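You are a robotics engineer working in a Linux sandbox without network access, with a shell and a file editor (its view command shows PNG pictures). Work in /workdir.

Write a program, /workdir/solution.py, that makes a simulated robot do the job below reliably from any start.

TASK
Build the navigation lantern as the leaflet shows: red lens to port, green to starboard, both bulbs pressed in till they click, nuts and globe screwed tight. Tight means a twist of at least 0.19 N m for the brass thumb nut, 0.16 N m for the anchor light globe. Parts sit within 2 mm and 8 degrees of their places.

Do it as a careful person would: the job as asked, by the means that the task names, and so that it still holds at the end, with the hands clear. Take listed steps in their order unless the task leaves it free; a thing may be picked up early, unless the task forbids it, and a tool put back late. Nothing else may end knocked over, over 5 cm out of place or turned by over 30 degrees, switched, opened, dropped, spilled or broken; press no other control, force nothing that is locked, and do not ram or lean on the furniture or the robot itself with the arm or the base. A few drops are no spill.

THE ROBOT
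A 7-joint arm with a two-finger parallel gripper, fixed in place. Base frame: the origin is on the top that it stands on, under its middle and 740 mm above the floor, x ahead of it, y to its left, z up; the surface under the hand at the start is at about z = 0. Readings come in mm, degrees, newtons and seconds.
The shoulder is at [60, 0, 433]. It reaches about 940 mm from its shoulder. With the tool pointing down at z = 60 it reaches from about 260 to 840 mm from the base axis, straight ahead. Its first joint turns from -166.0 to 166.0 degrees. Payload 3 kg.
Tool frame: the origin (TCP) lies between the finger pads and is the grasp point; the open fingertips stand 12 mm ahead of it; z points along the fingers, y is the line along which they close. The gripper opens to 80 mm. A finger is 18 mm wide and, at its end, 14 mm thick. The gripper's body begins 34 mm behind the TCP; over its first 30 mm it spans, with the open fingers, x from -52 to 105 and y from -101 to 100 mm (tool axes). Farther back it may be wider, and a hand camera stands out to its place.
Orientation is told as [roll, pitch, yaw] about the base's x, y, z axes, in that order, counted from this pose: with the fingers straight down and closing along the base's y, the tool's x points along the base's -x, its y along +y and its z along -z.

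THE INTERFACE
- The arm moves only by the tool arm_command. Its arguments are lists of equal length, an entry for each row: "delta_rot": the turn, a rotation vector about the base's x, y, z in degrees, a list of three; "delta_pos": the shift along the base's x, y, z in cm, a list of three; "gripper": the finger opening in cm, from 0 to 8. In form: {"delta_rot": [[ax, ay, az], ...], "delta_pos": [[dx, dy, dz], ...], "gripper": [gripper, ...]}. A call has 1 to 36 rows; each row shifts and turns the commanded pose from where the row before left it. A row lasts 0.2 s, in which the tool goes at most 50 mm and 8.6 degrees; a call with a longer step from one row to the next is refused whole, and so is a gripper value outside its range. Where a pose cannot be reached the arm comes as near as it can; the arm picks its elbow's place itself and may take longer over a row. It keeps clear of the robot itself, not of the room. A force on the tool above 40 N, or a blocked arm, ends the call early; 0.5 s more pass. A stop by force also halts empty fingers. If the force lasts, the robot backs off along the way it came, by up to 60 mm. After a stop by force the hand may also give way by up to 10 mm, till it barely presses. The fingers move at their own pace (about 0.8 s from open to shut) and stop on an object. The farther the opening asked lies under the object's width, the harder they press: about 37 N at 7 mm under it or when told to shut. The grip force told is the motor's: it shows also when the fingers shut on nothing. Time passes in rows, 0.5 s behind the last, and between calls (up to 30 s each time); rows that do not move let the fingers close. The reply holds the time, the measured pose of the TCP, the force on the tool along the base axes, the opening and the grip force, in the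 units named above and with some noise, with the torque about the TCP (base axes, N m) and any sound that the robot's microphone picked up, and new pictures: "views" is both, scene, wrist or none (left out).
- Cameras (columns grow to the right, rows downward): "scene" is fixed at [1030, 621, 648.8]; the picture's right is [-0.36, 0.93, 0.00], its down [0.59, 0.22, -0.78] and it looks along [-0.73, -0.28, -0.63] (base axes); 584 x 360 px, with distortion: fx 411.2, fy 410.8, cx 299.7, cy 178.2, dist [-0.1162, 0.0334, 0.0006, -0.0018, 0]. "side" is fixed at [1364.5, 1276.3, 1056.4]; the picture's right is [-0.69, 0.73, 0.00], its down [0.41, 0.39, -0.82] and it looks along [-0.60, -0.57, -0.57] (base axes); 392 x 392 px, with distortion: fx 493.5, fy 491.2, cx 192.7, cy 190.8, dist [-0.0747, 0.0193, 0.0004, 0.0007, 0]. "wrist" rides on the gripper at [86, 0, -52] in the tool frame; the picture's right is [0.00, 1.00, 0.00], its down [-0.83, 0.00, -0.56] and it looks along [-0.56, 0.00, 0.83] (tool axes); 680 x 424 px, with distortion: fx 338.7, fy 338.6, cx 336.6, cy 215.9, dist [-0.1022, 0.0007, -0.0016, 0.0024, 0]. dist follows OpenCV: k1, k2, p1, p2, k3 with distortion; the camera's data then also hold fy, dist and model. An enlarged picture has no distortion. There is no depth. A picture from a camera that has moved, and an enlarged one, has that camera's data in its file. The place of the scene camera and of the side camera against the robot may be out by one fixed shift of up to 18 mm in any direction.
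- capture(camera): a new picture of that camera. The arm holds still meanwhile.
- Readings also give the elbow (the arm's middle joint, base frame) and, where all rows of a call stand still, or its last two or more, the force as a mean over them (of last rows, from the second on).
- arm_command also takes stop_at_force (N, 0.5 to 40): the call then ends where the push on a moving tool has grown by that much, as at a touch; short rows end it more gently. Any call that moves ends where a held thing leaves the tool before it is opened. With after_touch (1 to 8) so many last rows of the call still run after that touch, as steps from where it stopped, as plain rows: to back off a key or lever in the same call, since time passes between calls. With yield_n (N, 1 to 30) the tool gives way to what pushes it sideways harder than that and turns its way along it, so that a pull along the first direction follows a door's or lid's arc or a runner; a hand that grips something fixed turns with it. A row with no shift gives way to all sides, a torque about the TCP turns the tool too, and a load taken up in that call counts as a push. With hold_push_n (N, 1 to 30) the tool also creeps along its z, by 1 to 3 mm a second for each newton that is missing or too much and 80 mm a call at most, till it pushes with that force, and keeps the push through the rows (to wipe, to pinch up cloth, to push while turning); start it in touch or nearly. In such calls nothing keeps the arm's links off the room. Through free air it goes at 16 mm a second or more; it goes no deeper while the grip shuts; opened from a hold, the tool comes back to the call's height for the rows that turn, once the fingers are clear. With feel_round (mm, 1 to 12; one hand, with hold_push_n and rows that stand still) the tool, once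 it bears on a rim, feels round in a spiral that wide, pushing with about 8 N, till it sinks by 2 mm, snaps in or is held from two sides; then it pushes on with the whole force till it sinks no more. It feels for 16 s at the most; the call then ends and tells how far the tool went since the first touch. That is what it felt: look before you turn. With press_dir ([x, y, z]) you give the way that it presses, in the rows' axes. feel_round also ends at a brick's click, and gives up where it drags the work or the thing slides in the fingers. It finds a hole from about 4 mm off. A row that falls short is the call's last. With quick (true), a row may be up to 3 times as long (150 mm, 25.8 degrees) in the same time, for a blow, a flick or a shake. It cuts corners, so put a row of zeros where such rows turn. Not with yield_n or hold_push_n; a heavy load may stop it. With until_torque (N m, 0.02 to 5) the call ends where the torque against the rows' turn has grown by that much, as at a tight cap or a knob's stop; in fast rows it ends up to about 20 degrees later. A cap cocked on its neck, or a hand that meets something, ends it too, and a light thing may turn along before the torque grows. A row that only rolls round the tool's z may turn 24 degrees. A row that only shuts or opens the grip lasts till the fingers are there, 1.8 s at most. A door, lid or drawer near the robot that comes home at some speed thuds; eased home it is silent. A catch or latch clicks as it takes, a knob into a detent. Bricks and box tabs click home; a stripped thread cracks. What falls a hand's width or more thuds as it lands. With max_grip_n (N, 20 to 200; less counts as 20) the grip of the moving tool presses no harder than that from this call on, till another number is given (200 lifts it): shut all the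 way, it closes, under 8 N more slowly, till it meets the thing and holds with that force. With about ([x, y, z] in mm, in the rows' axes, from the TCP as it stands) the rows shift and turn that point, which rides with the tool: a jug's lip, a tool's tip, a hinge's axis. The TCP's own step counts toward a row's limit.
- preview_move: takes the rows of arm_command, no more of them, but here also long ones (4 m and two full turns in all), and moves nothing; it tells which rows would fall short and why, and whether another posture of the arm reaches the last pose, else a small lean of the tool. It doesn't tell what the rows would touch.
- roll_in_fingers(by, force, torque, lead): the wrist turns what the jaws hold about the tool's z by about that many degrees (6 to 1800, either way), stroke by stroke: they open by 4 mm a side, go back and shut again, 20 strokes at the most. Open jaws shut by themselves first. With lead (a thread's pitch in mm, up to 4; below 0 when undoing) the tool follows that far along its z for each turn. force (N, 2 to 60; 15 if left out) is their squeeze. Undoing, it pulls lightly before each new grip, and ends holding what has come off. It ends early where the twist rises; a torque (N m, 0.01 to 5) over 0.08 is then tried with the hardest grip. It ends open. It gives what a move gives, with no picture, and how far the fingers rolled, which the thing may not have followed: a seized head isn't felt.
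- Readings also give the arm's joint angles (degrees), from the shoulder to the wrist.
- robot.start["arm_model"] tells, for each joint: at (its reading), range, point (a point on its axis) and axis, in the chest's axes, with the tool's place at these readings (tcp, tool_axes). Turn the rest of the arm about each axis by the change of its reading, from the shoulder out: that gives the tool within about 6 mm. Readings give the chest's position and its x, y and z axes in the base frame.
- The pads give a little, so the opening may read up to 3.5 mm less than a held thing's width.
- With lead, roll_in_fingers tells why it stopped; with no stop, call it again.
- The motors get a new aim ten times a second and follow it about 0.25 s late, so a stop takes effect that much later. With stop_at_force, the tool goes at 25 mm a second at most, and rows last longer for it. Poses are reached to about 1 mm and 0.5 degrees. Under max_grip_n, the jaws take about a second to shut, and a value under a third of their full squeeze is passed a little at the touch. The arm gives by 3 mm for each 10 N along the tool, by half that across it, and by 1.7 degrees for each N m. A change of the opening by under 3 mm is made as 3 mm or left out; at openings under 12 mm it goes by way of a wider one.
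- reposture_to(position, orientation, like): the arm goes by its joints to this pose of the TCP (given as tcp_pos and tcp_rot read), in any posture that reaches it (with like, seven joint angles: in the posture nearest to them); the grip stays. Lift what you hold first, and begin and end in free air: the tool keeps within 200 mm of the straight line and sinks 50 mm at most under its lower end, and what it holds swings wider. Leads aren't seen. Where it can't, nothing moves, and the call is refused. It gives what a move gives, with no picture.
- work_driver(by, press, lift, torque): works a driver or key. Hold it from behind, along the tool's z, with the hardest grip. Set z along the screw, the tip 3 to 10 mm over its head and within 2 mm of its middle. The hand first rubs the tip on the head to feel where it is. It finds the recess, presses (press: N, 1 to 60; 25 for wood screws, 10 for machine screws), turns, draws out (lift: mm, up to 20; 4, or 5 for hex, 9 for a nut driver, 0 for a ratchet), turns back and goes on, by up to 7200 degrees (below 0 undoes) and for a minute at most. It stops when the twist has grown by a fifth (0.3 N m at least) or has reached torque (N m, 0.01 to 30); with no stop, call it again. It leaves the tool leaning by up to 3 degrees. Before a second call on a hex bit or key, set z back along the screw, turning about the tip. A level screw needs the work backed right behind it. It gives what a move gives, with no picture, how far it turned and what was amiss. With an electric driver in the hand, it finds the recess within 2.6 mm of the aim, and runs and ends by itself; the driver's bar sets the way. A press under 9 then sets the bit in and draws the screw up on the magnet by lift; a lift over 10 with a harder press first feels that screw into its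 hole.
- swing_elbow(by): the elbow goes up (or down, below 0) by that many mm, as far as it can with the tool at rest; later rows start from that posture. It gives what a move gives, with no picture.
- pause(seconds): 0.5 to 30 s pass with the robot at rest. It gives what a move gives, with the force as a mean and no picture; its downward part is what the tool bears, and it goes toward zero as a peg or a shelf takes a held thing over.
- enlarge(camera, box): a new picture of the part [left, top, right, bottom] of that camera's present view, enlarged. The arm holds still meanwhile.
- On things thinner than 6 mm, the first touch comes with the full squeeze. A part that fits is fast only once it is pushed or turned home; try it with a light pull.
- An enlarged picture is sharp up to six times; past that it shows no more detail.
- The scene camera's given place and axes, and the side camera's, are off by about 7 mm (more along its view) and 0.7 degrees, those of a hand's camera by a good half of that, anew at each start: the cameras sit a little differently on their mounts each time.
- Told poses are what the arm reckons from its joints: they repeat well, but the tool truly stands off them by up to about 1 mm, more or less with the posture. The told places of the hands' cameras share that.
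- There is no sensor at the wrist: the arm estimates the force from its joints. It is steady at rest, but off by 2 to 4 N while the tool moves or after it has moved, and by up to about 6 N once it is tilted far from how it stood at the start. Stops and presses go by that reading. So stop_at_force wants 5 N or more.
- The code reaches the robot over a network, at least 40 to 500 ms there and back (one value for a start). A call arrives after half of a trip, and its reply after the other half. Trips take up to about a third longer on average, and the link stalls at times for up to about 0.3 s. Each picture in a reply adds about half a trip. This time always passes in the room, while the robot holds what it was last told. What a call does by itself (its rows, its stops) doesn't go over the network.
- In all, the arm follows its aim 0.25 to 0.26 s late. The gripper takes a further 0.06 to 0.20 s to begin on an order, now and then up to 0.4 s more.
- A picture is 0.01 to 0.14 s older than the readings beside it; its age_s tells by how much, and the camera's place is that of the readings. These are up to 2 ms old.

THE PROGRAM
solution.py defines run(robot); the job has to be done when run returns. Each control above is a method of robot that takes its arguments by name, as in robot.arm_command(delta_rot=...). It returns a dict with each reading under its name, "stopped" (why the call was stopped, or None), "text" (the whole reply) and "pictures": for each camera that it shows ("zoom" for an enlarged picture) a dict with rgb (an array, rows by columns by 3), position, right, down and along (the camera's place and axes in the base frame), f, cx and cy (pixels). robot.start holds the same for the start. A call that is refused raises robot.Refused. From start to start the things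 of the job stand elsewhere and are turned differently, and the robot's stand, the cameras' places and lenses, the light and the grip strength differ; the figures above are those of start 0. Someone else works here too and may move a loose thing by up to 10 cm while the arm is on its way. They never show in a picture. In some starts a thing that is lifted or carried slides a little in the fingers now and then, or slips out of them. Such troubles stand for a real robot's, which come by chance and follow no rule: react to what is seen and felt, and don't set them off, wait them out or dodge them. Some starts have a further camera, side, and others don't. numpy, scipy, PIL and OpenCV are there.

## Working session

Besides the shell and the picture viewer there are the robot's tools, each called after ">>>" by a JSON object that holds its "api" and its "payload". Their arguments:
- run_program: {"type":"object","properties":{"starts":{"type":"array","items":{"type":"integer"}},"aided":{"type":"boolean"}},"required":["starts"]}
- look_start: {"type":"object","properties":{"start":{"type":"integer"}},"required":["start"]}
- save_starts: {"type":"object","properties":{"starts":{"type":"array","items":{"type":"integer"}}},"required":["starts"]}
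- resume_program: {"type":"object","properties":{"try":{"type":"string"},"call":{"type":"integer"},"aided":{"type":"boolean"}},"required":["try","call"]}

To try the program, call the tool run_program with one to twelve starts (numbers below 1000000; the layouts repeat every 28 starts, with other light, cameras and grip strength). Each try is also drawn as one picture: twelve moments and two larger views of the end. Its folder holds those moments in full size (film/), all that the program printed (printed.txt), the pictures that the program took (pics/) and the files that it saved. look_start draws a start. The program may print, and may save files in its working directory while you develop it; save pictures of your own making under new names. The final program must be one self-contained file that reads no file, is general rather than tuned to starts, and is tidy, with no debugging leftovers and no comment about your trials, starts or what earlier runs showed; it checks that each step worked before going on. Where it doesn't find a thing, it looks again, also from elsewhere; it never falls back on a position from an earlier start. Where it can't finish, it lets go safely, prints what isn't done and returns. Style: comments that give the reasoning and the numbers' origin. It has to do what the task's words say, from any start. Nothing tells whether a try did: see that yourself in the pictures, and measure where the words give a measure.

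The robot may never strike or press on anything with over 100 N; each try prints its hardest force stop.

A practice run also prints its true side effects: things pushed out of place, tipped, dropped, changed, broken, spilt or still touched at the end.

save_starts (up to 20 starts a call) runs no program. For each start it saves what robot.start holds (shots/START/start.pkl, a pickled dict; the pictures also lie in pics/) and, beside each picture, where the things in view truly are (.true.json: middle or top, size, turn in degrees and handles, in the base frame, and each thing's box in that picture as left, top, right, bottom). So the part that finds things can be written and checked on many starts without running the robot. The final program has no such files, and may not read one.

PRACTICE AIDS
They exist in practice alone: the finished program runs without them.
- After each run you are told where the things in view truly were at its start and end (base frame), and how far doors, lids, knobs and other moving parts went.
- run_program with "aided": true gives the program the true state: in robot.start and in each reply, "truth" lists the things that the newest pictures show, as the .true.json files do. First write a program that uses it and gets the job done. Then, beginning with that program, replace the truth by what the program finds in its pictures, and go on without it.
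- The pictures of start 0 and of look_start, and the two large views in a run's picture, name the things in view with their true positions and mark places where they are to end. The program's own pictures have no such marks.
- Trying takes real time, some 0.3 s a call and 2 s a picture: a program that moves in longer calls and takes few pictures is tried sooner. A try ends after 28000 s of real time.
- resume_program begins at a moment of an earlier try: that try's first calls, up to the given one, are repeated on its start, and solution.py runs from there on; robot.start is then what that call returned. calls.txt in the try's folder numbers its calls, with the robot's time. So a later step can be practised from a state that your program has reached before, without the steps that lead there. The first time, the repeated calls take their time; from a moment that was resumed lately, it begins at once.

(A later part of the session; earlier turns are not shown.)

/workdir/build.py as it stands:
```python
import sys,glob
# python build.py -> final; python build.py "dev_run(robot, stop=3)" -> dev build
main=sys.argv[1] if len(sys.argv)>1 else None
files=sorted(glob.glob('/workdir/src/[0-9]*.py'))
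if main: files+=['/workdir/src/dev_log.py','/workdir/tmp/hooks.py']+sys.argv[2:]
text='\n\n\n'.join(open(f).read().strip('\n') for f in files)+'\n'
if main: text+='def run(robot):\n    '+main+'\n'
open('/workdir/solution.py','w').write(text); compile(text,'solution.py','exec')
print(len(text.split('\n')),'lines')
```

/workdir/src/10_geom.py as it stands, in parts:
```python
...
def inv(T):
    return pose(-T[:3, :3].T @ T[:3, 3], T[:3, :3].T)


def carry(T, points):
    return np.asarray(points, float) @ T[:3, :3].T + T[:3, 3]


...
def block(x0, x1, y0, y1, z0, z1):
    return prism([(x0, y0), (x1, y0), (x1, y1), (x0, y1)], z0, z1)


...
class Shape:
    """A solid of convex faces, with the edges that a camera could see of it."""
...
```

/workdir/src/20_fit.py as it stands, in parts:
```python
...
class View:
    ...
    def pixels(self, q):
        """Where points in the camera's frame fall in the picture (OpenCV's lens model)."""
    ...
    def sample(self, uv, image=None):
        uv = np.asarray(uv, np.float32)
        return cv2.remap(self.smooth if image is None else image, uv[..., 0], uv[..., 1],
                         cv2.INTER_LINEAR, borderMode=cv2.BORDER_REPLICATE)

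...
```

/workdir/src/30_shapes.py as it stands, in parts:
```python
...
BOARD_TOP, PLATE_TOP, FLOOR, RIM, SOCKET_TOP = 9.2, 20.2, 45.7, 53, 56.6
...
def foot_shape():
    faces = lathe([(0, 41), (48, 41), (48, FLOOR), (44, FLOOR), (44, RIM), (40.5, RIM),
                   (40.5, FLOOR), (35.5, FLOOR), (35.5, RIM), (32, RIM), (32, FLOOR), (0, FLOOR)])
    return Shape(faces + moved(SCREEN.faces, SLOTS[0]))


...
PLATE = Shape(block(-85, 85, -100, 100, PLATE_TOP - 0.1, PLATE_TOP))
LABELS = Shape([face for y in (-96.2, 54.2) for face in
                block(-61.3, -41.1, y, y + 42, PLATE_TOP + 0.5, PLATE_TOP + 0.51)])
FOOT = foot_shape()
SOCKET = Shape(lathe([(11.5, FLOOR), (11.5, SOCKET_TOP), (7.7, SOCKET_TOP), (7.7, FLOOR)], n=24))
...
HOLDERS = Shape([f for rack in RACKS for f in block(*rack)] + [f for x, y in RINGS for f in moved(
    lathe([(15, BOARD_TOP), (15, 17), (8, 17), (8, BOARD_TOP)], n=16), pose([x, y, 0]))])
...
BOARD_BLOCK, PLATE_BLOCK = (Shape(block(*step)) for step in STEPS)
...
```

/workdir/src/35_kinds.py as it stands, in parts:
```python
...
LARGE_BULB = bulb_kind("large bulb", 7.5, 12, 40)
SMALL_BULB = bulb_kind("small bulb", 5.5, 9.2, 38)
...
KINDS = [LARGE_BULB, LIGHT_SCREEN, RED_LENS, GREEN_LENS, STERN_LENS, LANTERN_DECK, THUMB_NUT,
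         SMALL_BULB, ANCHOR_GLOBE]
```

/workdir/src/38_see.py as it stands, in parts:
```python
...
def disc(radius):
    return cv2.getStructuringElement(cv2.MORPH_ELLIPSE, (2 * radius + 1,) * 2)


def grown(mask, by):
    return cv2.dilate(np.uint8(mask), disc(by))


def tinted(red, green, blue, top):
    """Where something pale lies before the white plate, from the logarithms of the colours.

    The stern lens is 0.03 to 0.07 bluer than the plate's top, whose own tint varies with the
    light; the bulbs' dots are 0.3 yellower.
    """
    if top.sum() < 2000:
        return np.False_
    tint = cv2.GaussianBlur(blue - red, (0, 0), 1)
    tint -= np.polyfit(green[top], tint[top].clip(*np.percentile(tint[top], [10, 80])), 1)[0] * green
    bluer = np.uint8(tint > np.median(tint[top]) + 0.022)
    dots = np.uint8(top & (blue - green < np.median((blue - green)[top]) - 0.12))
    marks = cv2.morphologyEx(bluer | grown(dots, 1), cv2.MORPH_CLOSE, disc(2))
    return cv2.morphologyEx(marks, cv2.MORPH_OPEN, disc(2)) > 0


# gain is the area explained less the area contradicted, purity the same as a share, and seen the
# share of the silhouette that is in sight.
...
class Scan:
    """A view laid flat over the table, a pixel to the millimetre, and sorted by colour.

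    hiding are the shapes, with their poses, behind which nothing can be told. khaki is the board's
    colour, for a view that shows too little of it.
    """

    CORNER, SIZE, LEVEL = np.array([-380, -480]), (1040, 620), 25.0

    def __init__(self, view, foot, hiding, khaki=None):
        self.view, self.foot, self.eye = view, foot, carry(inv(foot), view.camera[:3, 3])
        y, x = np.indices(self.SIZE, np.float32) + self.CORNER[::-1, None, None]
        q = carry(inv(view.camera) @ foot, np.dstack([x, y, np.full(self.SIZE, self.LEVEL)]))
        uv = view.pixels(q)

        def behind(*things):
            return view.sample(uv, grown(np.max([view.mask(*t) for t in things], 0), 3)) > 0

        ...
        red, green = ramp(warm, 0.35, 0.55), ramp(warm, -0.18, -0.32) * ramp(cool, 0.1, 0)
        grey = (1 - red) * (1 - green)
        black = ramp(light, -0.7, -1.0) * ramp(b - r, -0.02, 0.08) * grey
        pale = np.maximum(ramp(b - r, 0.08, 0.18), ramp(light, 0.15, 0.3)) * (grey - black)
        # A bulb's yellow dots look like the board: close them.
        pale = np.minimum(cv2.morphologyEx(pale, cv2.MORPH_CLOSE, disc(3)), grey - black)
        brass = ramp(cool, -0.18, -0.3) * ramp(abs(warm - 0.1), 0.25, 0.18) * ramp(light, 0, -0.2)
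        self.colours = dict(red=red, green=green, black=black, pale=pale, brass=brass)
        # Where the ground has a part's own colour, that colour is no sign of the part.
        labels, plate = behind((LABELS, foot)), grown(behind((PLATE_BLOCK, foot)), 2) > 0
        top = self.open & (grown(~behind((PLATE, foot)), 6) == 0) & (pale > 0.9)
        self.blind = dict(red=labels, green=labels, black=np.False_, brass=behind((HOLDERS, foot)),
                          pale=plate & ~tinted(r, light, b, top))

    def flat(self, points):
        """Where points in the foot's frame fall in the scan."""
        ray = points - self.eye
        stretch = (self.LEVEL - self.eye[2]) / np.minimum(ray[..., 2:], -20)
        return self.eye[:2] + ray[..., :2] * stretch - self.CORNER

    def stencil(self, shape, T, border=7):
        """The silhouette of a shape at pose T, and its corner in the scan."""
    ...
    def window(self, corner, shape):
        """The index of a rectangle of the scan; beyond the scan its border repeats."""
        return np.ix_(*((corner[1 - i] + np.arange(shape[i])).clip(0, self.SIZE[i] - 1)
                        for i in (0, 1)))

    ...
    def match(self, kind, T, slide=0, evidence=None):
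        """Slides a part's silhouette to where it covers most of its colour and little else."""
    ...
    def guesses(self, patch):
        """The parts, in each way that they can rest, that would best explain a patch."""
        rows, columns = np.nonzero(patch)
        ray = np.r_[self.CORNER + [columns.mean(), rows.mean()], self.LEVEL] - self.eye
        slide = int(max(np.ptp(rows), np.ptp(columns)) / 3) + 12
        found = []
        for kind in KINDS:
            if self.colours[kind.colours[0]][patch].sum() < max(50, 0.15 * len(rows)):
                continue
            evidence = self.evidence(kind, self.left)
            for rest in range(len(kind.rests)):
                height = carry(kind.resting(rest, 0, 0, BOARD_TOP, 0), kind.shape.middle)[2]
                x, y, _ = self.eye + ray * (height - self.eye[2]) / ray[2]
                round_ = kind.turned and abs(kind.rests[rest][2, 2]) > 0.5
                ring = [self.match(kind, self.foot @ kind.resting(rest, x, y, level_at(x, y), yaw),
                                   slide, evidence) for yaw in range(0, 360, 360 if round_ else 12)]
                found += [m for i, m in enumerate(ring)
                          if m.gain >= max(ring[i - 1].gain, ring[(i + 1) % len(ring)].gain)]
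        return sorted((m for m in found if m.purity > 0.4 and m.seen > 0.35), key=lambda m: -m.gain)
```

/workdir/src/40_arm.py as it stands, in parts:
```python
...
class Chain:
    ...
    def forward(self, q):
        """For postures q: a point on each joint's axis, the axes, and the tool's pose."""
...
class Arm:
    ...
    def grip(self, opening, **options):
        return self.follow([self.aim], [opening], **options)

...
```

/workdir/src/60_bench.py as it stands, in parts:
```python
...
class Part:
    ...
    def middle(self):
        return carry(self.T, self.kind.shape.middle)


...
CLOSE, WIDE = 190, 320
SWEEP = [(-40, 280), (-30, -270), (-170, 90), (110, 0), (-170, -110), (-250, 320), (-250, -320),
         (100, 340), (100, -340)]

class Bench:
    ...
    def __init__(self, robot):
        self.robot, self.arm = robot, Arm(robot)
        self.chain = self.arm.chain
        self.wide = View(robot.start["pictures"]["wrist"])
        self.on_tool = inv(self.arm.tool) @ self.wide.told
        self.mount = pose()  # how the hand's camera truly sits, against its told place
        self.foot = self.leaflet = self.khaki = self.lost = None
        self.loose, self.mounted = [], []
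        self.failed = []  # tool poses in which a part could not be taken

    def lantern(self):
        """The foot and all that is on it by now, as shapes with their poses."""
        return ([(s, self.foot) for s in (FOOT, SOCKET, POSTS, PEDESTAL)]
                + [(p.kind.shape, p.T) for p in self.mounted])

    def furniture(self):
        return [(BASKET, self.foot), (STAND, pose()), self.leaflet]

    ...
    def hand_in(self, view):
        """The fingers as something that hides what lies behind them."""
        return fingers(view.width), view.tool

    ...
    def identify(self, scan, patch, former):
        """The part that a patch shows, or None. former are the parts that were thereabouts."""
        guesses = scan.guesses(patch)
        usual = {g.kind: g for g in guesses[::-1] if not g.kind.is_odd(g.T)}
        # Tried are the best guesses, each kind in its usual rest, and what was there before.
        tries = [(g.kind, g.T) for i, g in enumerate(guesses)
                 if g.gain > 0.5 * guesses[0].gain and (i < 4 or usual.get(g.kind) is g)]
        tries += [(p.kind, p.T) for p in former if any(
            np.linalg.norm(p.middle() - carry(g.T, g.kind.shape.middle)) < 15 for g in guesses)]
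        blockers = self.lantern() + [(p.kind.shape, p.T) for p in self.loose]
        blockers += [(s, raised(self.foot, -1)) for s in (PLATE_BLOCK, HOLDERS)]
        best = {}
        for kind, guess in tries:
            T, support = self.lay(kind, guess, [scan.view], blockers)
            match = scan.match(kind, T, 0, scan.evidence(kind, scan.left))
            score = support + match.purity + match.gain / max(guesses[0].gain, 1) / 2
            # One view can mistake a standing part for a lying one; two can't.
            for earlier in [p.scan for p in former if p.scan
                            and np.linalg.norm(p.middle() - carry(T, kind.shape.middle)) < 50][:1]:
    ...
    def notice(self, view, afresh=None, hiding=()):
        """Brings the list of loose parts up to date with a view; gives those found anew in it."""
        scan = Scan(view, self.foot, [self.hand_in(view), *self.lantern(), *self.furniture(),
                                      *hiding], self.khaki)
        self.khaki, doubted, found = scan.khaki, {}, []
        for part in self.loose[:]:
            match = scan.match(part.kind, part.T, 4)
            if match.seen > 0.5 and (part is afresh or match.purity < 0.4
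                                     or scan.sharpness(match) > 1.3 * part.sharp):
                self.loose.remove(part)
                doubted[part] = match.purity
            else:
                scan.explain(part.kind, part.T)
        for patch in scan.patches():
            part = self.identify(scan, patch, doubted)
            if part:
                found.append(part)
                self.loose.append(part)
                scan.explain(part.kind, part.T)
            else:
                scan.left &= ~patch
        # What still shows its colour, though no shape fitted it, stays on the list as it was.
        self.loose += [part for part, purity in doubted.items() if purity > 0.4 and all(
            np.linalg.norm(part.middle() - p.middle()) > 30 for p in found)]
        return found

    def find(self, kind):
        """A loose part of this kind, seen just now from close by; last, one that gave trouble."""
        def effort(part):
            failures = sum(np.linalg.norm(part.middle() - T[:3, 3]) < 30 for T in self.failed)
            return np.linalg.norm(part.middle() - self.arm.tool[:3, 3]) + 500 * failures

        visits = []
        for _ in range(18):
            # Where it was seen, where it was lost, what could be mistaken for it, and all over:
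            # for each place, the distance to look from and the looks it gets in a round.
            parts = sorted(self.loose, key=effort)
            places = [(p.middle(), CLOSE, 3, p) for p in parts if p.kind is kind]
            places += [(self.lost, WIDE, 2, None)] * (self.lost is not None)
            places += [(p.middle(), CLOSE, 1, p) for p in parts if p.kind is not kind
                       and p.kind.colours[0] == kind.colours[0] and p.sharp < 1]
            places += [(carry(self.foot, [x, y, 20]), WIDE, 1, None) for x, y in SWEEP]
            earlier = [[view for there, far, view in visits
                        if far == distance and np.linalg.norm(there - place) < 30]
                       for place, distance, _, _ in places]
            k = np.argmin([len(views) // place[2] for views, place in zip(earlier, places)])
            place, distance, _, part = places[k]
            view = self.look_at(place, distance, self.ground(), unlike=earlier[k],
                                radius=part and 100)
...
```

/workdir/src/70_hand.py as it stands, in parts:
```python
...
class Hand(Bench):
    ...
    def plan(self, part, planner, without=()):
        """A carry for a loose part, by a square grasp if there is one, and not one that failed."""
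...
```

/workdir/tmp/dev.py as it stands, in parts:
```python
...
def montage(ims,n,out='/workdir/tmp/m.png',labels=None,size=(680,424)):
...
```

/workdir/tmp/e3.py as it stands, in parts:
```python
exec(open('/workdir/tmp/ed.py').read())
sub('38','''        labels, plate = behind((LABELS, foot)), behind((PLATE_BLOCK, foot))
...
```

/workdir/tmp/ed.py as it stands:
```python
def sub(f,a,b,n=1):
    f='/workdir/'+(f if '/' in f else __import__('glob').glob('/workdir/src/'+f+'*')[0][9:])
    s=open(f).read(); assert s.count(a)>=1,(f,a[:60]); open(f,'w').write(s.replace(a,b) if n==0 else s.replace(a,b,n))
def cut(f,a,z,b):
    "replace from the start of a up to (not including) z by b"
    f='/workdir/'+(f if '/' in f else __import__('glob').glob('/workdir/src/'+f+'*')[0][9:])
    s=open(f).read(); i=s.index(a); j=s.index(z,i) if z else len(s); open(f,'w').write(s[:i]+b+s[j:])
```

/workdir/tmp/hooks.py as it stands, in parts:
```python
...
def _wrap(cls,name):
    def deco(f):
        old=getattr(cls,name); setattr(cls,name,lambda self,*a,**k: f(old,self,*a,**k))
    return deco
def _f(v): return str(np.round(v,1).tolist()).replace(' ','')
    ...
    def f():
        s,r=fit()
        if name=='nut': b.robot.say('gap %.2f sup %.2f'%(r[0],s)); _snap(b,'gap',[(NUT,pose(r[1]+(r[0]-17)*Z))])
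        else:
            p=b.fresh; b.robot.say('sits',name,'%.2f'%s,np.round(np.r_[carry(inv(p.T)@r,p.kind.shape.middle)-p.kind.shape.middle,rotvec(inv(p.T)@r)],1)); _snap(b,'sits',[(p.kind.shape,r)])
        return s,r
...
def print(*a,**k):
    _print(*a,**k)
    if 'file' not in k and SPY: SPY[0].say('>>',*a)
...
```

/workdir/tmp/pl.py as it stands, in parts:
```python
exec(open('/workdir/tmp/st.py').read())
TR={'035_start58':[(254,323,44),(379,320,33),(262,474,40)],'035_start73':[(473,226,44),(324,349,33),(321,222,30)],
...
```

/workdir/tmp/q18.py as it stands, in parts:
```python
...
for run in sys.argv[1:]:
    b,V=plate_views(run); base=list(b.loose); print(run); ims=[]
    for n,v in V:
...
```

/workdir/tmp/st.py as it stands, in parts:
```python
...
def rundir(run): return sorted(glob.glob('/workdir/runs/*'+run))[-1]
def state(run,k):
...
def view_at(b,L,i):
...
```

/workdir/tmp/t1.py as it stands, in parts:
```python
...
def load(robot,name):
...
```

View /workdir/tmp/m.png

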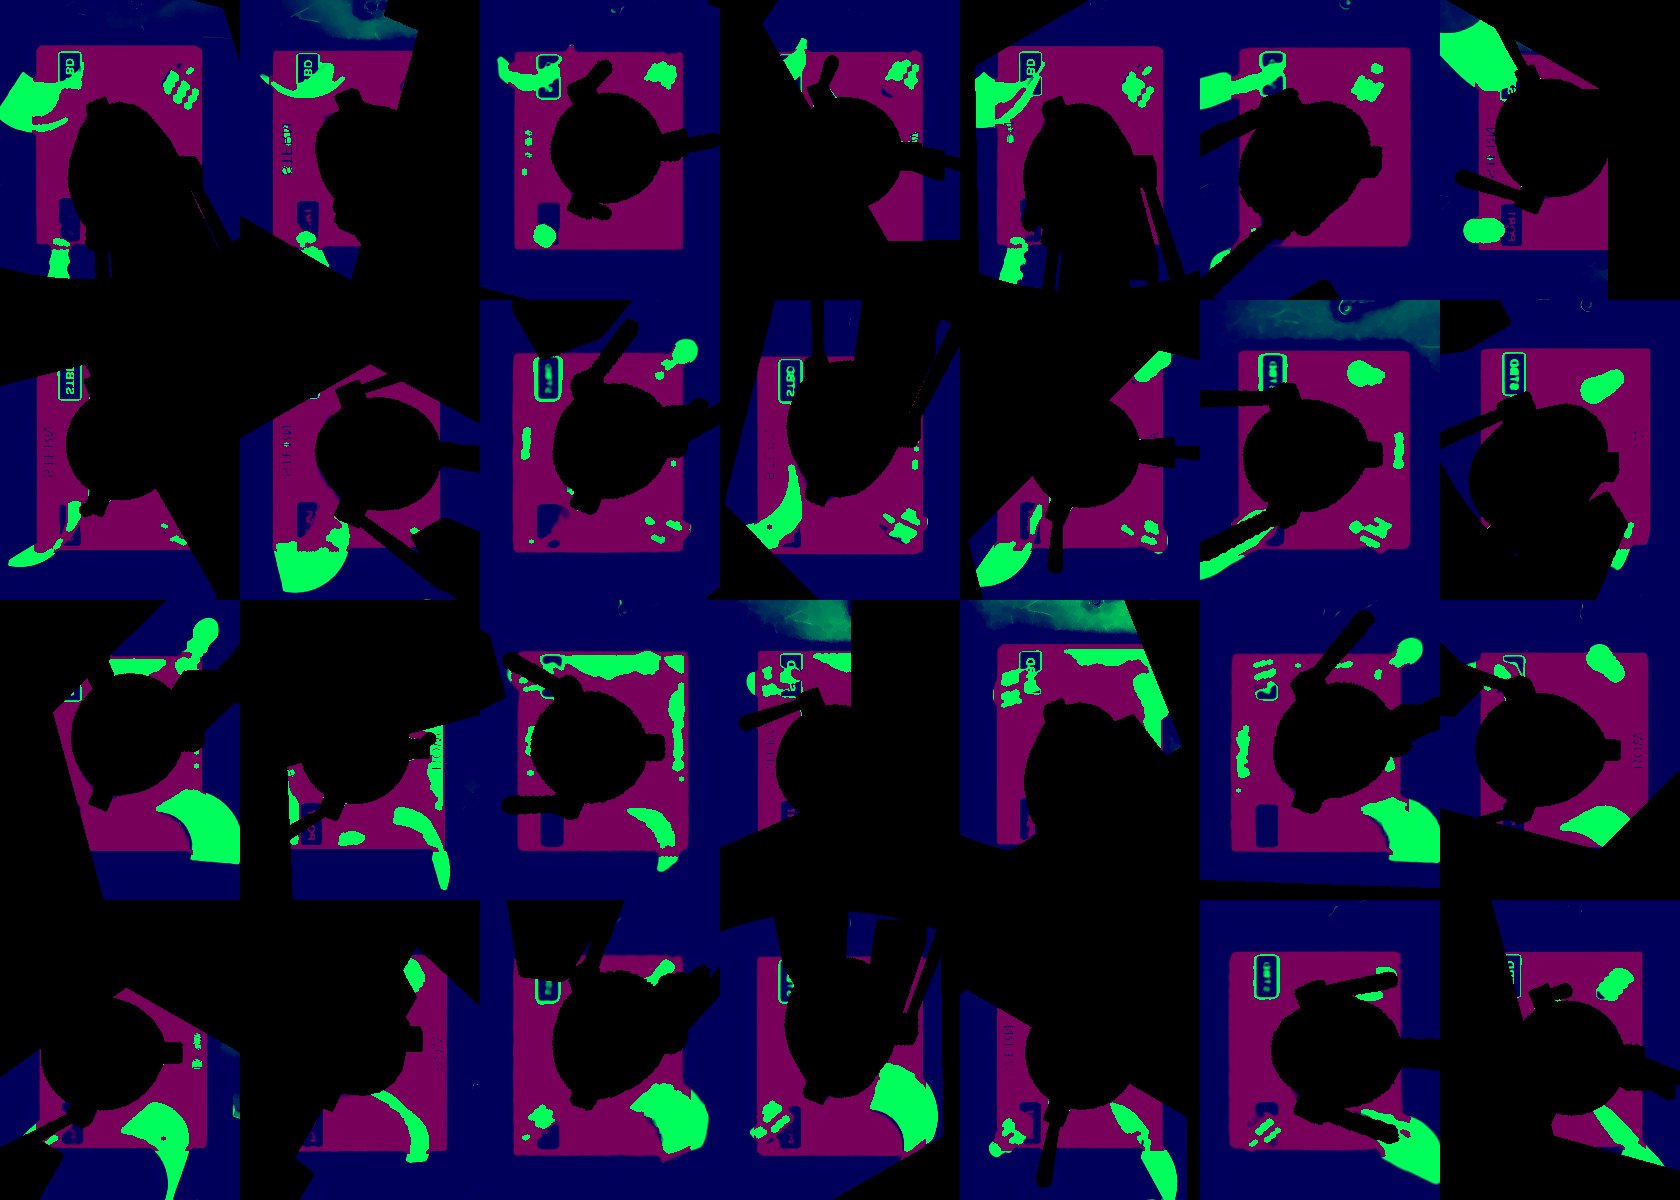

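```bash
cd /workdir; cat > tmp/q19.py <<'E'
exec(open('/workdir/tmp/st.py').read())
def head(run,n=30):
    out=[]
    with open(rundir(run)+'/log.pkl','rb') as f:
        for _ in range(n):
            e=pickle.load(f)
            if e[2] and e[0]!='start':
                for v in e[2].get('pictures',{}).values(): v['rgb']=cv2.imdecode(v['rgb'],1)
            out.append(e)
    return out
if __name__=='__main__':
  for d in sorted(glob.glob('runs/03[234]_start*')):
    run=d[5:]; L=head(run); b=state(run,1); st=pickle.load(open(d+'/state01.pkl','rb')); R={}
    for n,e in enumerate(L[:st['call']+1]):
        if e[0]!='enlarge': continue
        v=view_at(b,L,n); sc=Scan(v,b.foot,[b.hand_in(v),*b.lantern(),*b.furniture()],b.khaki)
        y,x=np.indices(sc.SIZE,np.float32)+sc.CORNER[::-1,None,None]
        c=np.log(v.sample(v.pixels(carry(inv(v.camera)@b.foot,np.dstack([x,y,np.full(sc.SIZE,25.)]))))+4)-sc.khaki; t=c[...,2]-c[...,0]
        for p in b.loose:
            if 'pale' not in p.kind.colours: continue
            m=sc.match(p.kind,p.T,3)
            if m.seen<.8 or m.purity<.6: continue
            ins,co=sc.stencil(p.kind.shape,m.T); w=sc.window(co,ins.shape); k=(ins>0)&(sc.colours['pale'][w]>.5)&sc.open[w]
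            if k.sum()>100: R.setdefault(p.kind.name,[]).append(np.percentile(t[w][k],[50,75,90]))
    print(run,'S',np.min(R.get('small bulb',[[9]*3]),0),*[(k[:5],np.max(R[k],0)[1:].round(2).tolist()) for k in sorted(R) if k!='small bulb'])
E
python tmp/q19.py
```

```text
032_start16 S [0.74 0.78 0.78] ('deck', [0.32, 0.34]) ('globe', [0.36, 0.38]) ('large', [0.27, 0.31]) ('stern', [0.31, 0.31])
032_start18 S [0.28 0.47 0.61] ('deck', [0.31, 0.34]) ('globe', [0.32, 0.34]) ('stern', [0.3, 0.3])
032_start21 S [0.31 0.46 0.56] ('deck', [0.33, 0.33]) ('large', [0.31, 0.34]) ('stern', [0.28, 0.3])
032_start22 S [0.74 0.79 0.79] ('deck', [0.31, 0.33]) ('globe', [0.33, 0.34]) ('large', [0.26, 0.29]) ('stern', [0.28, 0.29])
032_start23 S [0.74 0.79 0.79] ('deck', [0.31, 0.33]) ('globe', [0.37, 0.38]) ('large', [0.28, 0.31]) ('stern', [0.28, 0.29])
032_start26 S [0.31 0.42 0.56] ('deck', [0.32, 0.34]) ('globe', [0.34, 0.35]) ('large', [0.27, 0.29]) ('stern', [0.3, 0.31])
032_start3 S [0.23 0.27 0.29] ('deck', [0.33, 0.34]) ('globe', [0.35, 0.36]) ('stern', [0.31, 0.32])
032_start5 S [9 9 9] ('deck', [0.29, 0.31]) ('globe', [0.34, 0.35]) ('large', [0.25, 0.29]) ('stern', [0.29, 0.3])
033_start56 S [0.3  0.38 0.44] ('deck', [0.29, 0.31]) ('globe', [0.35, 0.36]) ('large', [0.28, 0.3]) ('stern', [0.3, 0.31])
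033_start57 S [0.2  0.23 0.25] ('deck', [0.32, 0.33]) ('stern', [0.3, 0.31])
033_start59 S [0.3  0.36 0.44] ('deck', [0.3, 0.32]) ('globe', [0.35, 0.36]) ('large', [0.23, 0.27]) ('stern', [0.31, 0.31])
033_start62 S [0.3  0.43 0.56] ('deck', [0.3, 0.31]) ('globe', [0.32, 0.33]) ('large', [0.25, 0.28]) ('stern', [0.32, 0.33])
033_start63 S [0.3  0.37 0.42] ('deck', [0.32, 0.34]) ('globe', [0.34, 0.35]) ('large', [0.28, 0.29])
033_start64 S [0.32 0.41 0.49] ('deck', [0.29, 0.3]) ('large', [0.28, 0.32]) ('stern', [0.31, 0.32])
033_start65 S [0.3  0.38 0.44] ('deck', [0.29, 0.3]) ('globe', [0.34, 0.35]) ('large', [0.27, 0.29]) ('stern', [0.31, 0.33])
033_start66 S [0.32 0.43 0.53] ('deck', [0.33, 0.37]) ('globe', [0.33, 0.35]) ('large', [0.28, 0.31]) ('stern', [0.35, 0.37])
033_start67 S [0.2  0.25 0.3 ] ('deck', [0.31, 0.32]) ('globe', [0.36, 0.36]) ('stern', [0.32, 0.33])
033_start68 S [0.24 0.28 0.32] ('deck', [0.29, 0.3]) ('globe', [0.31, 0.33]) ('large', [0.27, 0.3]) ('stern', [0.3, 0.31])
033_start70 S [0.31 0.4  0.46] ('deck', [0.3, 0.31]) ('globe', [0.33, 0.34]) ('large', [0.28, 0.31]) ('stern', [0.31, 0.33])
033_start71 S [0.34 0.57 0.71] ('deck', [0.3, 0.32]) ('globe', [0.34, 0.35]) ('large', [0.27, 0.29]) ('stern', [0.32, 0.32])
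034_start58 S [0.66 0.75 0.76] ('deck', [0.29, 0.31]) ('globe', [0.33, 0.33]) ('large', [0.28, 0.3]) ('stern', [0.28, 0.28])
034_start60 S [0.32 0.4  0.45] ('deck', [0.29, 0.3]) ('globe', [0.35, 0.35]) ('large', [0.27, 0.3]) ('stern', [0.31, 0.32])
034_start61 S [0.33 0.5  0.68] ('deck', [0.32, 0.33]) ('globe', [0.35, 0.36]) ('large', [0.26, 0.29]) ('stern', [0.31, 0.32])
034_start69 S [0.61 0.73 0.74] ('deck', [0.33, 0.34]) ('globe', [0.33, 0.33]) ('large', [0.28, 0.3]) ('stern', [0.31, 0.31])
034_start72 S [0.73 0.79 0.8 ] ('deck', [0.32, 0.34]) ('globe', [0.36, 0.37]) ('large', [0.27, 0.3]) ('stern', [0.31, 0.31])
034_start73 S [0.3  0.37 0.44] ('deck', [0.29, 0.3]) ('globe', [0.34, 0.35]) ('large', [0.28, 0.32]) ('stern', [0.31, 0.32])
034_start74 S [0.33 0.46 0.57] ('deck', [0.32, 0.34]) ('globe', [0.35, 0.36]) ('large', [0.26, 0.29]) ('stern', [0.3, 0.31])
034_start75 S [0.31 0.4  0.5 ] ('deck', [0.31, 0.33]) ('globe', [0.36, 0.37]) ('large', [0.26, 0.28]) ('stern', [0.3, 0.3])
034_start76 S [0.33 0.49 0.6 ] ('deck', [0.29, 0.3]) ('globe', [0.33, 0.33]) ('large', [0.28, 0.3]) ('stern', [0.33, 0.34])
034_start77 S [0.32 0.47 0.59] ('deck', [0.35, 0.35]) ('large', [0.31, 0.33]) ('stern', [0.3, 0.32])
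034_start80 S [0.2  0.23 0.27] ('deck', [0.29, 0.31]) ('globe', [0.33, 0.35]) ('stern', [0.32, 0.33])
034_start83 S [0.32 0.41 0.51] ('deck', [0.3, 0.31]) ('globe', [0.36, 0.37]) ('large', [0.28, 0.3]) ('stern', [0.33, 0.34])
```

```bash
cd /workdir; cat > tmp/e4.py <<'E'
exec(open('/workdir/tmp/ed.py').read())
cut('38','''        # Where the ground has a part's own colour''','''    def flat(self''','''        # The small bulb's body is 0.45 to 0.8 bluer than the board; other pale parts reach 0.38.
        self.blue = (b - r > 0.4) & (pale > 0.5)
        # Where the ground has a part's own colour, that colour is no sign of the part.
        labels, plate = behind((LABELS, foot)), grown(behind((PLATE_BLOCK, foot)), 2) > 0
        if search_plate:
            top = self.open & (grown(~behind((PLATE, foot)), 6) == 0)
            # Print and glare have tints of their own.
            plain = (grown(behind((LABELS, foot), (LETTERS, foot)), 2) == 0) & (colour.max(2) < 5.49)
            plate &= ~(tinted(r, light, b, top & (pale > 0.9), plain) | self.blue & plain)
        self.blind = dict(red=labels, green=labels, black=np.False_, pale=plate,
                          brass=behind((HOLDERS, foot)))

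''')
cut('38','def tinted(','# gain is the area','''def tinted(red, green, blue, top, plain):
    """Where something pale lies before the white plate, from the logarithms of the colours.

    The stern lens is 0.03 to 0.07 bluer than the plate's top, whose own tint varies with the
    light; the bulbs' dots are 0.3 yellower.
    """
    if (top & plain).sum() < 1000:
        return np.False_
    tint, known = cv2.GaussianBlur(blue - red, (0, 0), 1), top & plain
    usual = tint[known].clip(*np.percentile(tint[known], [10, 80]))
    tint -= np.polyfit(green[known], usual, 1)[0] * green
    bluer = np.uint8(plain & (tint > np.median(tint[known]) + 0.022))
    dots = top & (blue - green < np.median((blue - green)[known]) - 0.12)
    marks = cv2.morphologyEx(bluer, cv2.MORPH_OPEN, disc(2)) | grown(dots, 2)
    return cv2.morphologyEx(marks, cv2.MORPH_CLOSE, disc(3)) > 0


''')
sub('38','def __init__(self, view, foot, hiding, khaki=None):','def __init__(self, view, foot, hiding, khaki=None, search_plate=False):')
sub('38','''    colour, for a view that shows too little of it.
''','''    colour, for a view that shows too little of it. With search_plate, faint tints on the white
    plate count as well.
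''')
sub('38','''        found = []
        for kind in KINDS:
            if self.colours[kind.colours[0]][patch].sum() < max(50, 0.15 * len(rows)):
                continue
''','''        found, wrong_bulb = [], LARGE_BULB if self.blue[patch].sum() > 15 else SMALL_BULB
        for kind in KINDS:
            if (kind is wrong_bulb
                    or self.colours[kind.colours[0]][patch].sum() < max(50, 0.15 * len(rows))):
                continue
''')
sub('30','''FOOT = foot_shape()''','''LETTERS = Shape([face for x in (-83, 68) for face in
                 block(x, x + 15, -28, 28, PLATE_TOP, PLATE_TOP + 0.5)])
FOOT = foot_shape()''')
sub('60','''        tries += [(p.kind, p.T) for p in former if any(
            np.linalg.norm(p.middle() - carry(g.T, g.kind.shape.middle)) < 15 for g in guesses)]
''','''        tries += [(p.kind, p.T) for p in former if any(
            g.kind is p.kind and np.linalg.norm(p.middle() - carry(g.T, g.kind.shape.middle)) < 15
            for g in guesses)]
''')
sub('60','''                                      *hiding], self.khaki)''','''                                      *hiding], self.khaki, self.search_plate)''')
sub('60','''        self.failed = []  # tool poses in which a part could not be taken
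''','''        self.failed = []  # tool poses in which a part could not be taken
        self.search_plate = False
''')
sub('60','''        visits = []
        for _ in range(18):
''','''        visits, strayed = [], self.lost is not None
        for _ in range(22):
            self.search_plate = kind.colours == ["pale"] and (strayed or len(visits) > 1)
''')
sub('60','''                       and p.kind.colours[0] == kind.colours[0] and p.sharp < 1]''','''                       and p.kind.colours[0] == kind.colours[0]]''')
sub('60','''SWEEP = [(-40, 280), (-30, -270), (-170, 90), (110, 0), (-170, -110), (-250, 320), (-250, -320),
         (100, 340), (100, -340)]''','''SWEEP = [(-40, 280), (-30, -270), (0, 70), (0, -70), (-170, 90), (110, 0), (-170, -110),
         (-250, 320), (-250, -320), (100, 340), (100, -340)]''')
E
python tmp/e4.py; sed -i 's/b,V=plate_views(run); base/b,V=plate_views(run); b.search_plate=True; base/; s/\*b.furniture()\],b.khaki)/*b.furniture()],b.khaki,True)/' tmp/q18.py
(python tmp/q18.py 035_start58 035_start73 035_start69 034_start69 > tmp/a.txt & python tmp/q18.py 035_start75 035_start72 035_start61 > tmp/b.txt; wait); cat tmp/a.txt tmp/b.txt | sed 's/  */ /g'
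```

```text
035_start58
 90 3s | ok r0 e1 s1.2 | ok r1 e2 s1.2 | MISS d296 [('small bulb', [-63.0, 137.0, 18.0])]
 94 3s | ok r0 e1 s1.2 | - | ok r0 e2 s0.7 []
 97 3s | ok r0 e2 s0.5 | ok r0 e17 s0.6 | MISS d293 []
 100 1s | - | MISS d184 | - []
 103 4s | ok r0 e1 s1.1 | ok r1 e2 s1.5 | ok r0 e3 s0.7 []
 106 3s | ok r0 e3 s0.3 | ok r1 e2 s0.6 | - []
 109 3s | ok r0 e2 s1.0 | - | ok r0 e1 s1.5 []
 112 2s | - | - | ok r0 e1 s1.3 []
 115 3s | MISS d247 | ok r0 e15 s0.7 | ok r0 e2 s0.7 []
 118 3s | ok r0 e2 s0.7 | ok r0 e13 s0.7 | MISS d364 [('small bulb', [-65.0, 106.0, 18.0])]
035_start73
 89 3s | ok r0 e1 s2.4 | - | - []
 93 1s | ok r0 e1 s2.4 | - | - []
 96 5s | ok r0 e2 s0.7 | MISS d374 | ok r1 e4 s0.3 []
 99 3s | - | ok r1 e1 s1.5 | - [('stern lens', [96.0, 90.0, 20.0])]
 104 2s | - | ok r1 e1 s1.2 | ok r1 e1 s1.6 []
 107 3s | ok r0 e2 s0.8 | ok r1 e1 s0.5 | ok r1 e1 s0.9 []
 110 1s | - | - | ok r1 e1 s2.2 []
 113 2s | - | - | ok r1 e1 s1.8 []
 116 3s | ok r0 e3 s0.7 | ok r1 e1 s0.4 | ok r1 e1 s0.7 []
 119 3s | ok r0 e2 s0.9 | ok r1 e1 s0.4 | ok r1 e2 s0.7 []
035_start69
 87 3s | MISS d171 | - | - [('screen', [-77.0, 189.0, 18.0])]
 90 3s | ok r0 e1 s1.4 | - | - [('screen', [-77.0, 188.0, 18.0])]
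 93 3s | MISS d302 | ok r1 e6 s0.4 | ok r0 e2 s0.4 [('screen', [-75.0, 189.0, 15.0])]
 96 2s | ok r0 e1 s1.0 | ok r1 e1 s1.3 | - []
 99 3s | ok r0 e1 s1.4 | ok r1 e1 s1.0 | ok r0 e1 s1.0 [('screen', [-77.0, 189.0, 17.0])]
 102 3s | ok r0 e3 s0.3 | ok r1 e2 s0.6 | ok r0 e1 s0.6 [('screen', [-79.0, 191.0, 15.0])]
 105 2s | - | - | ok r0 e1 s1.8 []
 108 2s | MISS d289 | - | ok r0 e1 s1.8 []
 111 2s | large bulb r1 e23 s0.5 | ok r1 e1 s0.5 | ok r0 e1 s0.6 []
 114 3s | MISS d273 | ok r1 e6 s0.4 | ok r0 e2 s0.5 [('screen', [-75.0, 189.0, 15.0])]
034_start69
 282 1s | ok r2 e2 s0.4 []
 285 1s | MISS d333 []
 289 2s | ok r2 e1 s1.4 []
 332 2s | ok r2 e1 s1.1 []
 337 1s | ok r2 e2 s1.4 []
 342 1s | ok r2 e2 s1.2 []
 352 1s | ok r2 e3 s1.2 []
 357 1s | ok r2 e2 s1.5 []
 393 2s | ok r2 e2 s1.0 []
035_start75
 90 2s | ok r0 e2 s1.7 | - | - []
 94 2s | ok r0 e0 s1.7 | - | ok r1 e12 s0.7 []
 97 4s | ok r0 e2 s0.7 | ok r1 e2 s0.6 | ok r1 e1 s0.3 []
 100 3s | ok r0 e2 s1.8 | ok r1 e1 s1.6 | - []
 103 3s | ok r0 e1 s1.8 | ok r1 e1 s1.3 | - []
 106 3s | ok r0 e3 s0.5 | ok r1 e18 s0.5 | - []
 109 2s | ok r0 e2 s0.7 | - | ok r1 e2 s1.6 []
 112 2s | - | - | ok r1 e1 s1.6 []
 115 2s | ok r0 e2 s0.6 | - | ok r1 e2 s0.5 []
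 118 2s | ok r0 e3 s0.7 | MISS d383 | ok r1 e2 s0.8 []
035_start72
 88 3s | ok r0 e2 s2.0 | - | ok r0 e2 s1.2 []
 91 1s | MISS d174 | - | - []
 94 2s | MISS d301 | - | ok r0 e1 s0.4 []
 97 2s | - | ok r1 e1 s1.4 | - []
 101 4s | - | ok r1 e1 s1.6 | ok r0 e2 s1.7 []
 104 4s | ok r0 e2 s0.8 | ok r1 e1 s0.5 | ok r0 e1 s0.5 []
 107 2s | ok r0 e1 s0.9 | - | ok r0 e0 s1.7 []
 110 3s | large bulb r0 e24 s0.6 | ok r1 e2 s0.7 | ok r0 e1 s1.3 []
 113 4s | - | ok r1 e5 s0.5 | ok r0 e1 s0.4 [('large bulb', [62.0, 115.0, 21.0])]
 116 3s | ok r0 e2 s0.5 | ok r2 e10 s0.7 | ok r0 e2 s0.8 []
035_start61
 79 0s | - []
 82 0s | - []
 85 0s | - []
 88 2s | ok r1 e1 s1.8 []
 91 1s | MISS d181 []
 94 1s | ok r1 e2 s0.5 []
 97 1s | - []
 100 1s | ok r1 e1 s0.7 []
 103 1s | ok r1 e2 s0.4 []
 106 2s | ok r1 e4 s0.3 []
```

```bash
cd /workdir; grep -v '#' runs/035_start69/trace.txt | sed -n 42,64p | cut -c1-190; ls runs/035_start69/o00[3-9]* | tr '\n' ' '; python - <<'E'
exec(open('/workdir/tmp/st.py').read())
fs=sorted(glob.glob('runs/035_start69/o00[45]*'))[:6]
montage([cv2.imread(f) for f in fs],3,labels=[f[-22:] for f in fs],size=(500,312))
E
```

```text
42 arm_command {n: 1,d: [0.0,0.0,0.0],r: [0.0,0.0,0.0],g: 80.0} -> t90 p[584.6,131.8,127.1] r[-0.1,-0.2,90.2] F[-4.0,0.5,-0.9] M[-0.13,-0.43,0.24] w79.8 g0.1  mean force: [-3.97, 0.49, -0.97
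43 pause {seconds: 0.5} -> t91 p[584.6,131.8,127.1] r[-0.1,-0.2,90.2] F[-4.0,0.5,-0.9] M[-0.1,-0.46,0.22] w79.8 g0.1  mean force: [-3.98, 0.46, -0.95]
44 enlarge {camera: wrist,box: [37,13,638,388]} ->   0.94 times; it has an f, cx and cy of its own
45 arm_command {n: 1,d: [0.0,0.0,15.0],r: [0.0,0.0,0.0],g: 80.0} -> t96 p[584.0,131.9,141.3] r[-0.1,-0.2,90.2] F[-0.2,1.2,-0.3] M[-0.06,-0.09,0.25] w79.8 g0.1  
46 reposture_to {position: [570.4,144.6,92.8],orientation: [0.0,-0.0,33.4]} -> t98 p[570.4,144.7,92.7] r[-0.1,-0.1,33.3] F[-1.3,-1.2,2.4] M[0.09,-0.32,0.19] w79.8 g0.1  
47 pause {seconds: 0.5} -> t99 p[570.4,144.6,92.7] r[-0.1,-0.1,33.4] F[-1.2,-1.1,2.5] M[0.08,-0.33,0.18] w79.8 g0.0  mean force: [-1.24, -1.16, 2.44]
48 enlarge {camera: wrist,box: [203,172,459,331]} ->   2.58 times; it has an f, cx and cy of its own
49 arm_command {n: 1,d: [0.0,0.0,0.0],r: [0.0,0.0,0.0],g: 36.0} -> t105 p[570.4,144.6,92.5] r[-0.1,-0.1,33.4] F[-1.2,-1.2,2.4] M[0.07,-0.34,0.17] w35.0 g0.0  mean force: [-1.25, -1.16, 2.46]
50 arm_command {n: 19,d: [0.1,-0.1,-61.1],r: [-0.0,0.0,-0.0],g: 36.0,stop_at_force: 8} -> t110 p[570.7,144.6,33.0] r[-0.2,-0.1,33.4] F[-2.3,-0.8,6.4] M[-0.25,-0.3,0.18] w35.0 g0.5  
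51 arm_command {n: 1,d: [0.0,0.0,0.0],r: [0.0,0.0,0.0],g: 0.0,max_grip_n: 30} -> t111 p[571.3,144.0,33.2] r[0.0,0.0,33.4] F[-1.8,-0.1,5.0] M[-0.18,-0.28,0.28] w22.5 g27.3  mean force: [-1.43
52 arm_command {n: 4,d: [0.0,0.0,60.0],r: [0.0,0.0,0.0],g: 0.0} -> t112 p[570.6,144.7,91.4] r[0.2,0.0,33.4] F[-1.3,1.8,-0.7] M[-0.2,-0.19,0.18] w22.5 g27.3  
53 pause {seconds: 0.5} -> t114 p[570.5,144.6,91.4] r[0.2,0.0,33.4] F[-0.9,1.9,-0.5] M[-0.23,-0.17,0.22] w22.5 g27.0  mean force: [-1.03, 1.93, -0.53]
54 enlarge {camera: wrist,box: [213,273,455,424]} ->   2.56 times; it has an f, cx and cy of its own
55 reposture_to {position: [617.7,63.6,91.4],orientation: [0.0,0.0,160.0]} -> t118 p[617.5,63.3,91.0] r[-0.1,0.0,159.8] F[-1.4,1.8,0.0] M[-0.24,-0.18,0.29] w22.5 g27.2  
56 arm_command {n: 1,d: [0.0,0.0,-15.0],r: [0.0,0.0,0.0],g: 0.0} -> t119 p[618.2,63.4,76.9] r[-0.1,0.0,159.8] F[-3.0,0.8,2.4] M[-0.12,-0.26,0.31] w22.5 g27.1  
57 pause {seconds: 0.5} -> t120 p[618.2,63.4,77.0] r[-0.1,0.0,159.8] F[-2.9,0.7,2.3] M[-0.09,-0.25,0.32] w22.5 g27.6  mean force: [-2.92, 0.84, 2.27]
58 enlarge {camera: wrist,box: [224,273,466,424]} ->   2.57 times; it has an f, cx and cy of its own
59 arm_command {n: 15,d: [0.0,0.0,-36.4],r: [0.0,0.0,0.0],g: 0.0,stop_at_force: 6} -> t124 p[618.1,63.6,45.1] r[-0.1,0.0,159.8] F[-2.6,1.0,0.7] M[-0.12,-0.33,0.21] w22.5 g26.6 stopped in row
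60 arm_command {n: 1,d: [0.0,0.0,0.0],r: [0.0,0.0,0.0],g: 30.5} -> t125 p[618.1,63.6,45.1] r[-0.1,0.0,159.8] F[-2.7,1.0,0.4] M[-0.13,-0.32,0.2] w30.5 g0.1  mean force: [-2.76, 0.97, 0.47]
61 arm_command {n: 4,d: [0.0,0.0,60.0],r: [0.0,0.0,0.0],g: 30.5} -> t127 p[617.6,63.5,105.1] r[-0.1,0.0,159.8] F[-0.4,1.0,-0.6] M[-0.09,-0.06,0.08] w30.5 g0.2  
62 arm_command {n: 1,d: [0.0,0.0,30.0],r: [0.0,0.0,0.0],g: 30.5} -> t128 p[617.1,64.1,135.1] r[-0.1,0.1,159.8] F[-0.1,-0.5,-1.0] M[0.0,0.03,0.19] w30.5 g0.0  
63 reposture_to {position: [354.4,-239.1,133.7],orientation: [0.0,0.0,150.0]} -> t130 p[354.6,-239.3,133.5] r[0.1,-0.1,150.1] F[0.2,1.0,0.3] M[0.0,-0.06,0.1] w30.5 g0.0  
64 arm_command {n: 1,d: [0.0,0.0,0.0],r: [0.0,0.0,0.0],g: 80.0} -> t131 p[354.5,-239.3,133.4] r[0.2,-0.2,150.1] F[0.1,1.1,0.3] M[0.01,-0.05,0.1] w80.0 g0.1  mean force: [0.08, 1.11, 0.31]
runs/035_start69/o0034_hand.jpg runs/035_start69/o0037_hand.jpg runs/035_start69/o0044_notice329.jpg runs/035_start69/o0048_notice905.jpg runs/035_start69/o0054_hand.jpg runs/035_start69/o0058_hand.jpg runs/035_start69/o0066_notice81.jpg runs/035_start69/o0069_notice803.jpg runs/035_start69/o0075_hand.jpg runs/035_start69/o0079_hand.jpg 
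```

View /workdir/tmp/m.png

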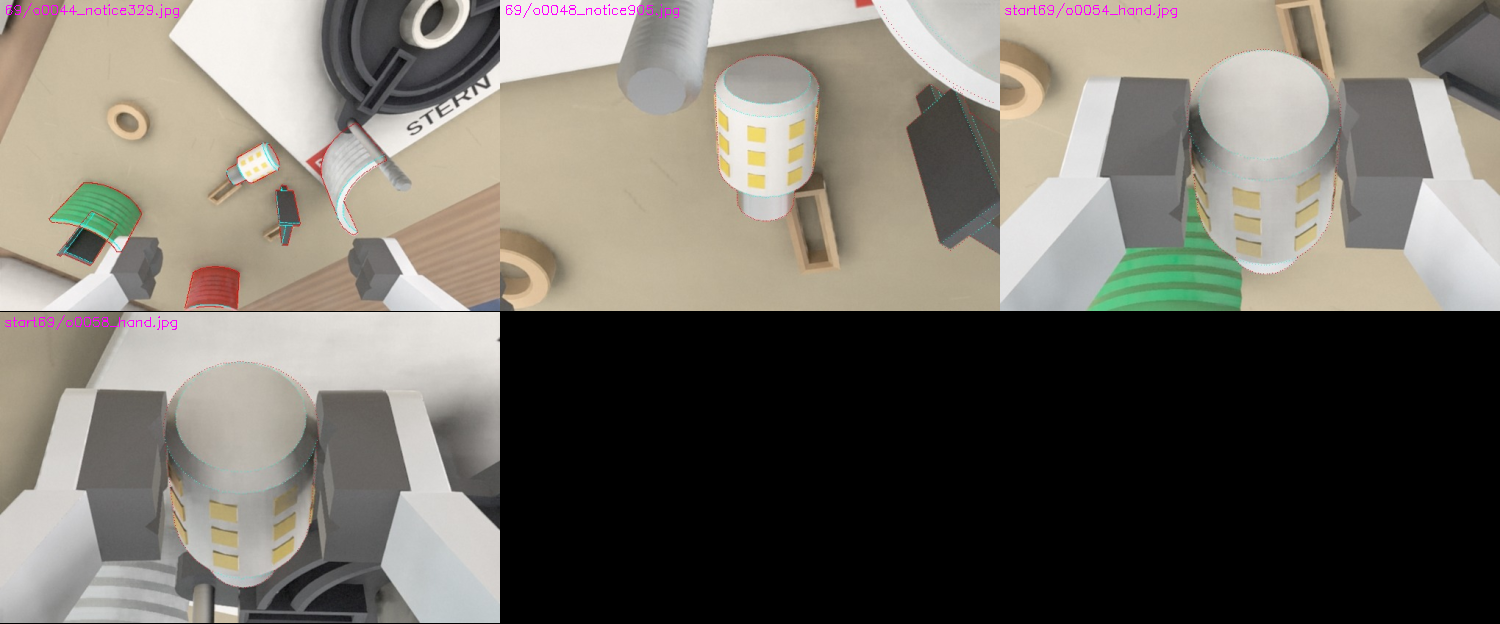

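```bash
cd /workdir; cat > tmp/drop.py <<'E'
# practice only: lets go of a carried part at a random place on its way, once a step at most
DROP=dict(rng=None,done=set(),p=0.3,job=None)
@_wrap(Hand,'bring')
def _(old,b,planner,plan):
    if DROP['rng'] is None: DROP['rng']=np.random.default_rng(int(b.foot[0,3]*1e4)%99991)
    key=len(b.mounted); armed=key not in DROP['done'] and plan is not None and plan.final
    if armed: DROP['done'].add(key)
    DROP['job']=b if armed and DROP['rng'].random()<DROP['p'] else None
    try: return old(b,planner,plan)
    finally: DROP['job']=None
@_wrap(Arm,'jump')
def _(old,arm,T,q,splits=3):
    b,DROP['job']=DROP['job'],None
    if b is None: return old(arm,T,q,splits)
    f=DROP['rng'].uniform(0.05,0.8); mid=arm.joints+f*(q-arm.joints)
    old(arm,arm.chain.forward(mid[None])[2][0],mid)
    arm.grip(min(80,arm.width+14)); arm.robot.pause(seconds=0.5); arm.grip(0)
    print('DROPPED',b.held.kind.name,_f(carry(inv(b.foot),arm.tool[:3,3]).round()))
    arm.stopped='test drop'; return False
E
python build.py "dev_run(robot, stop=99)" tmp/drop.py
```

```text
2449 lines
```

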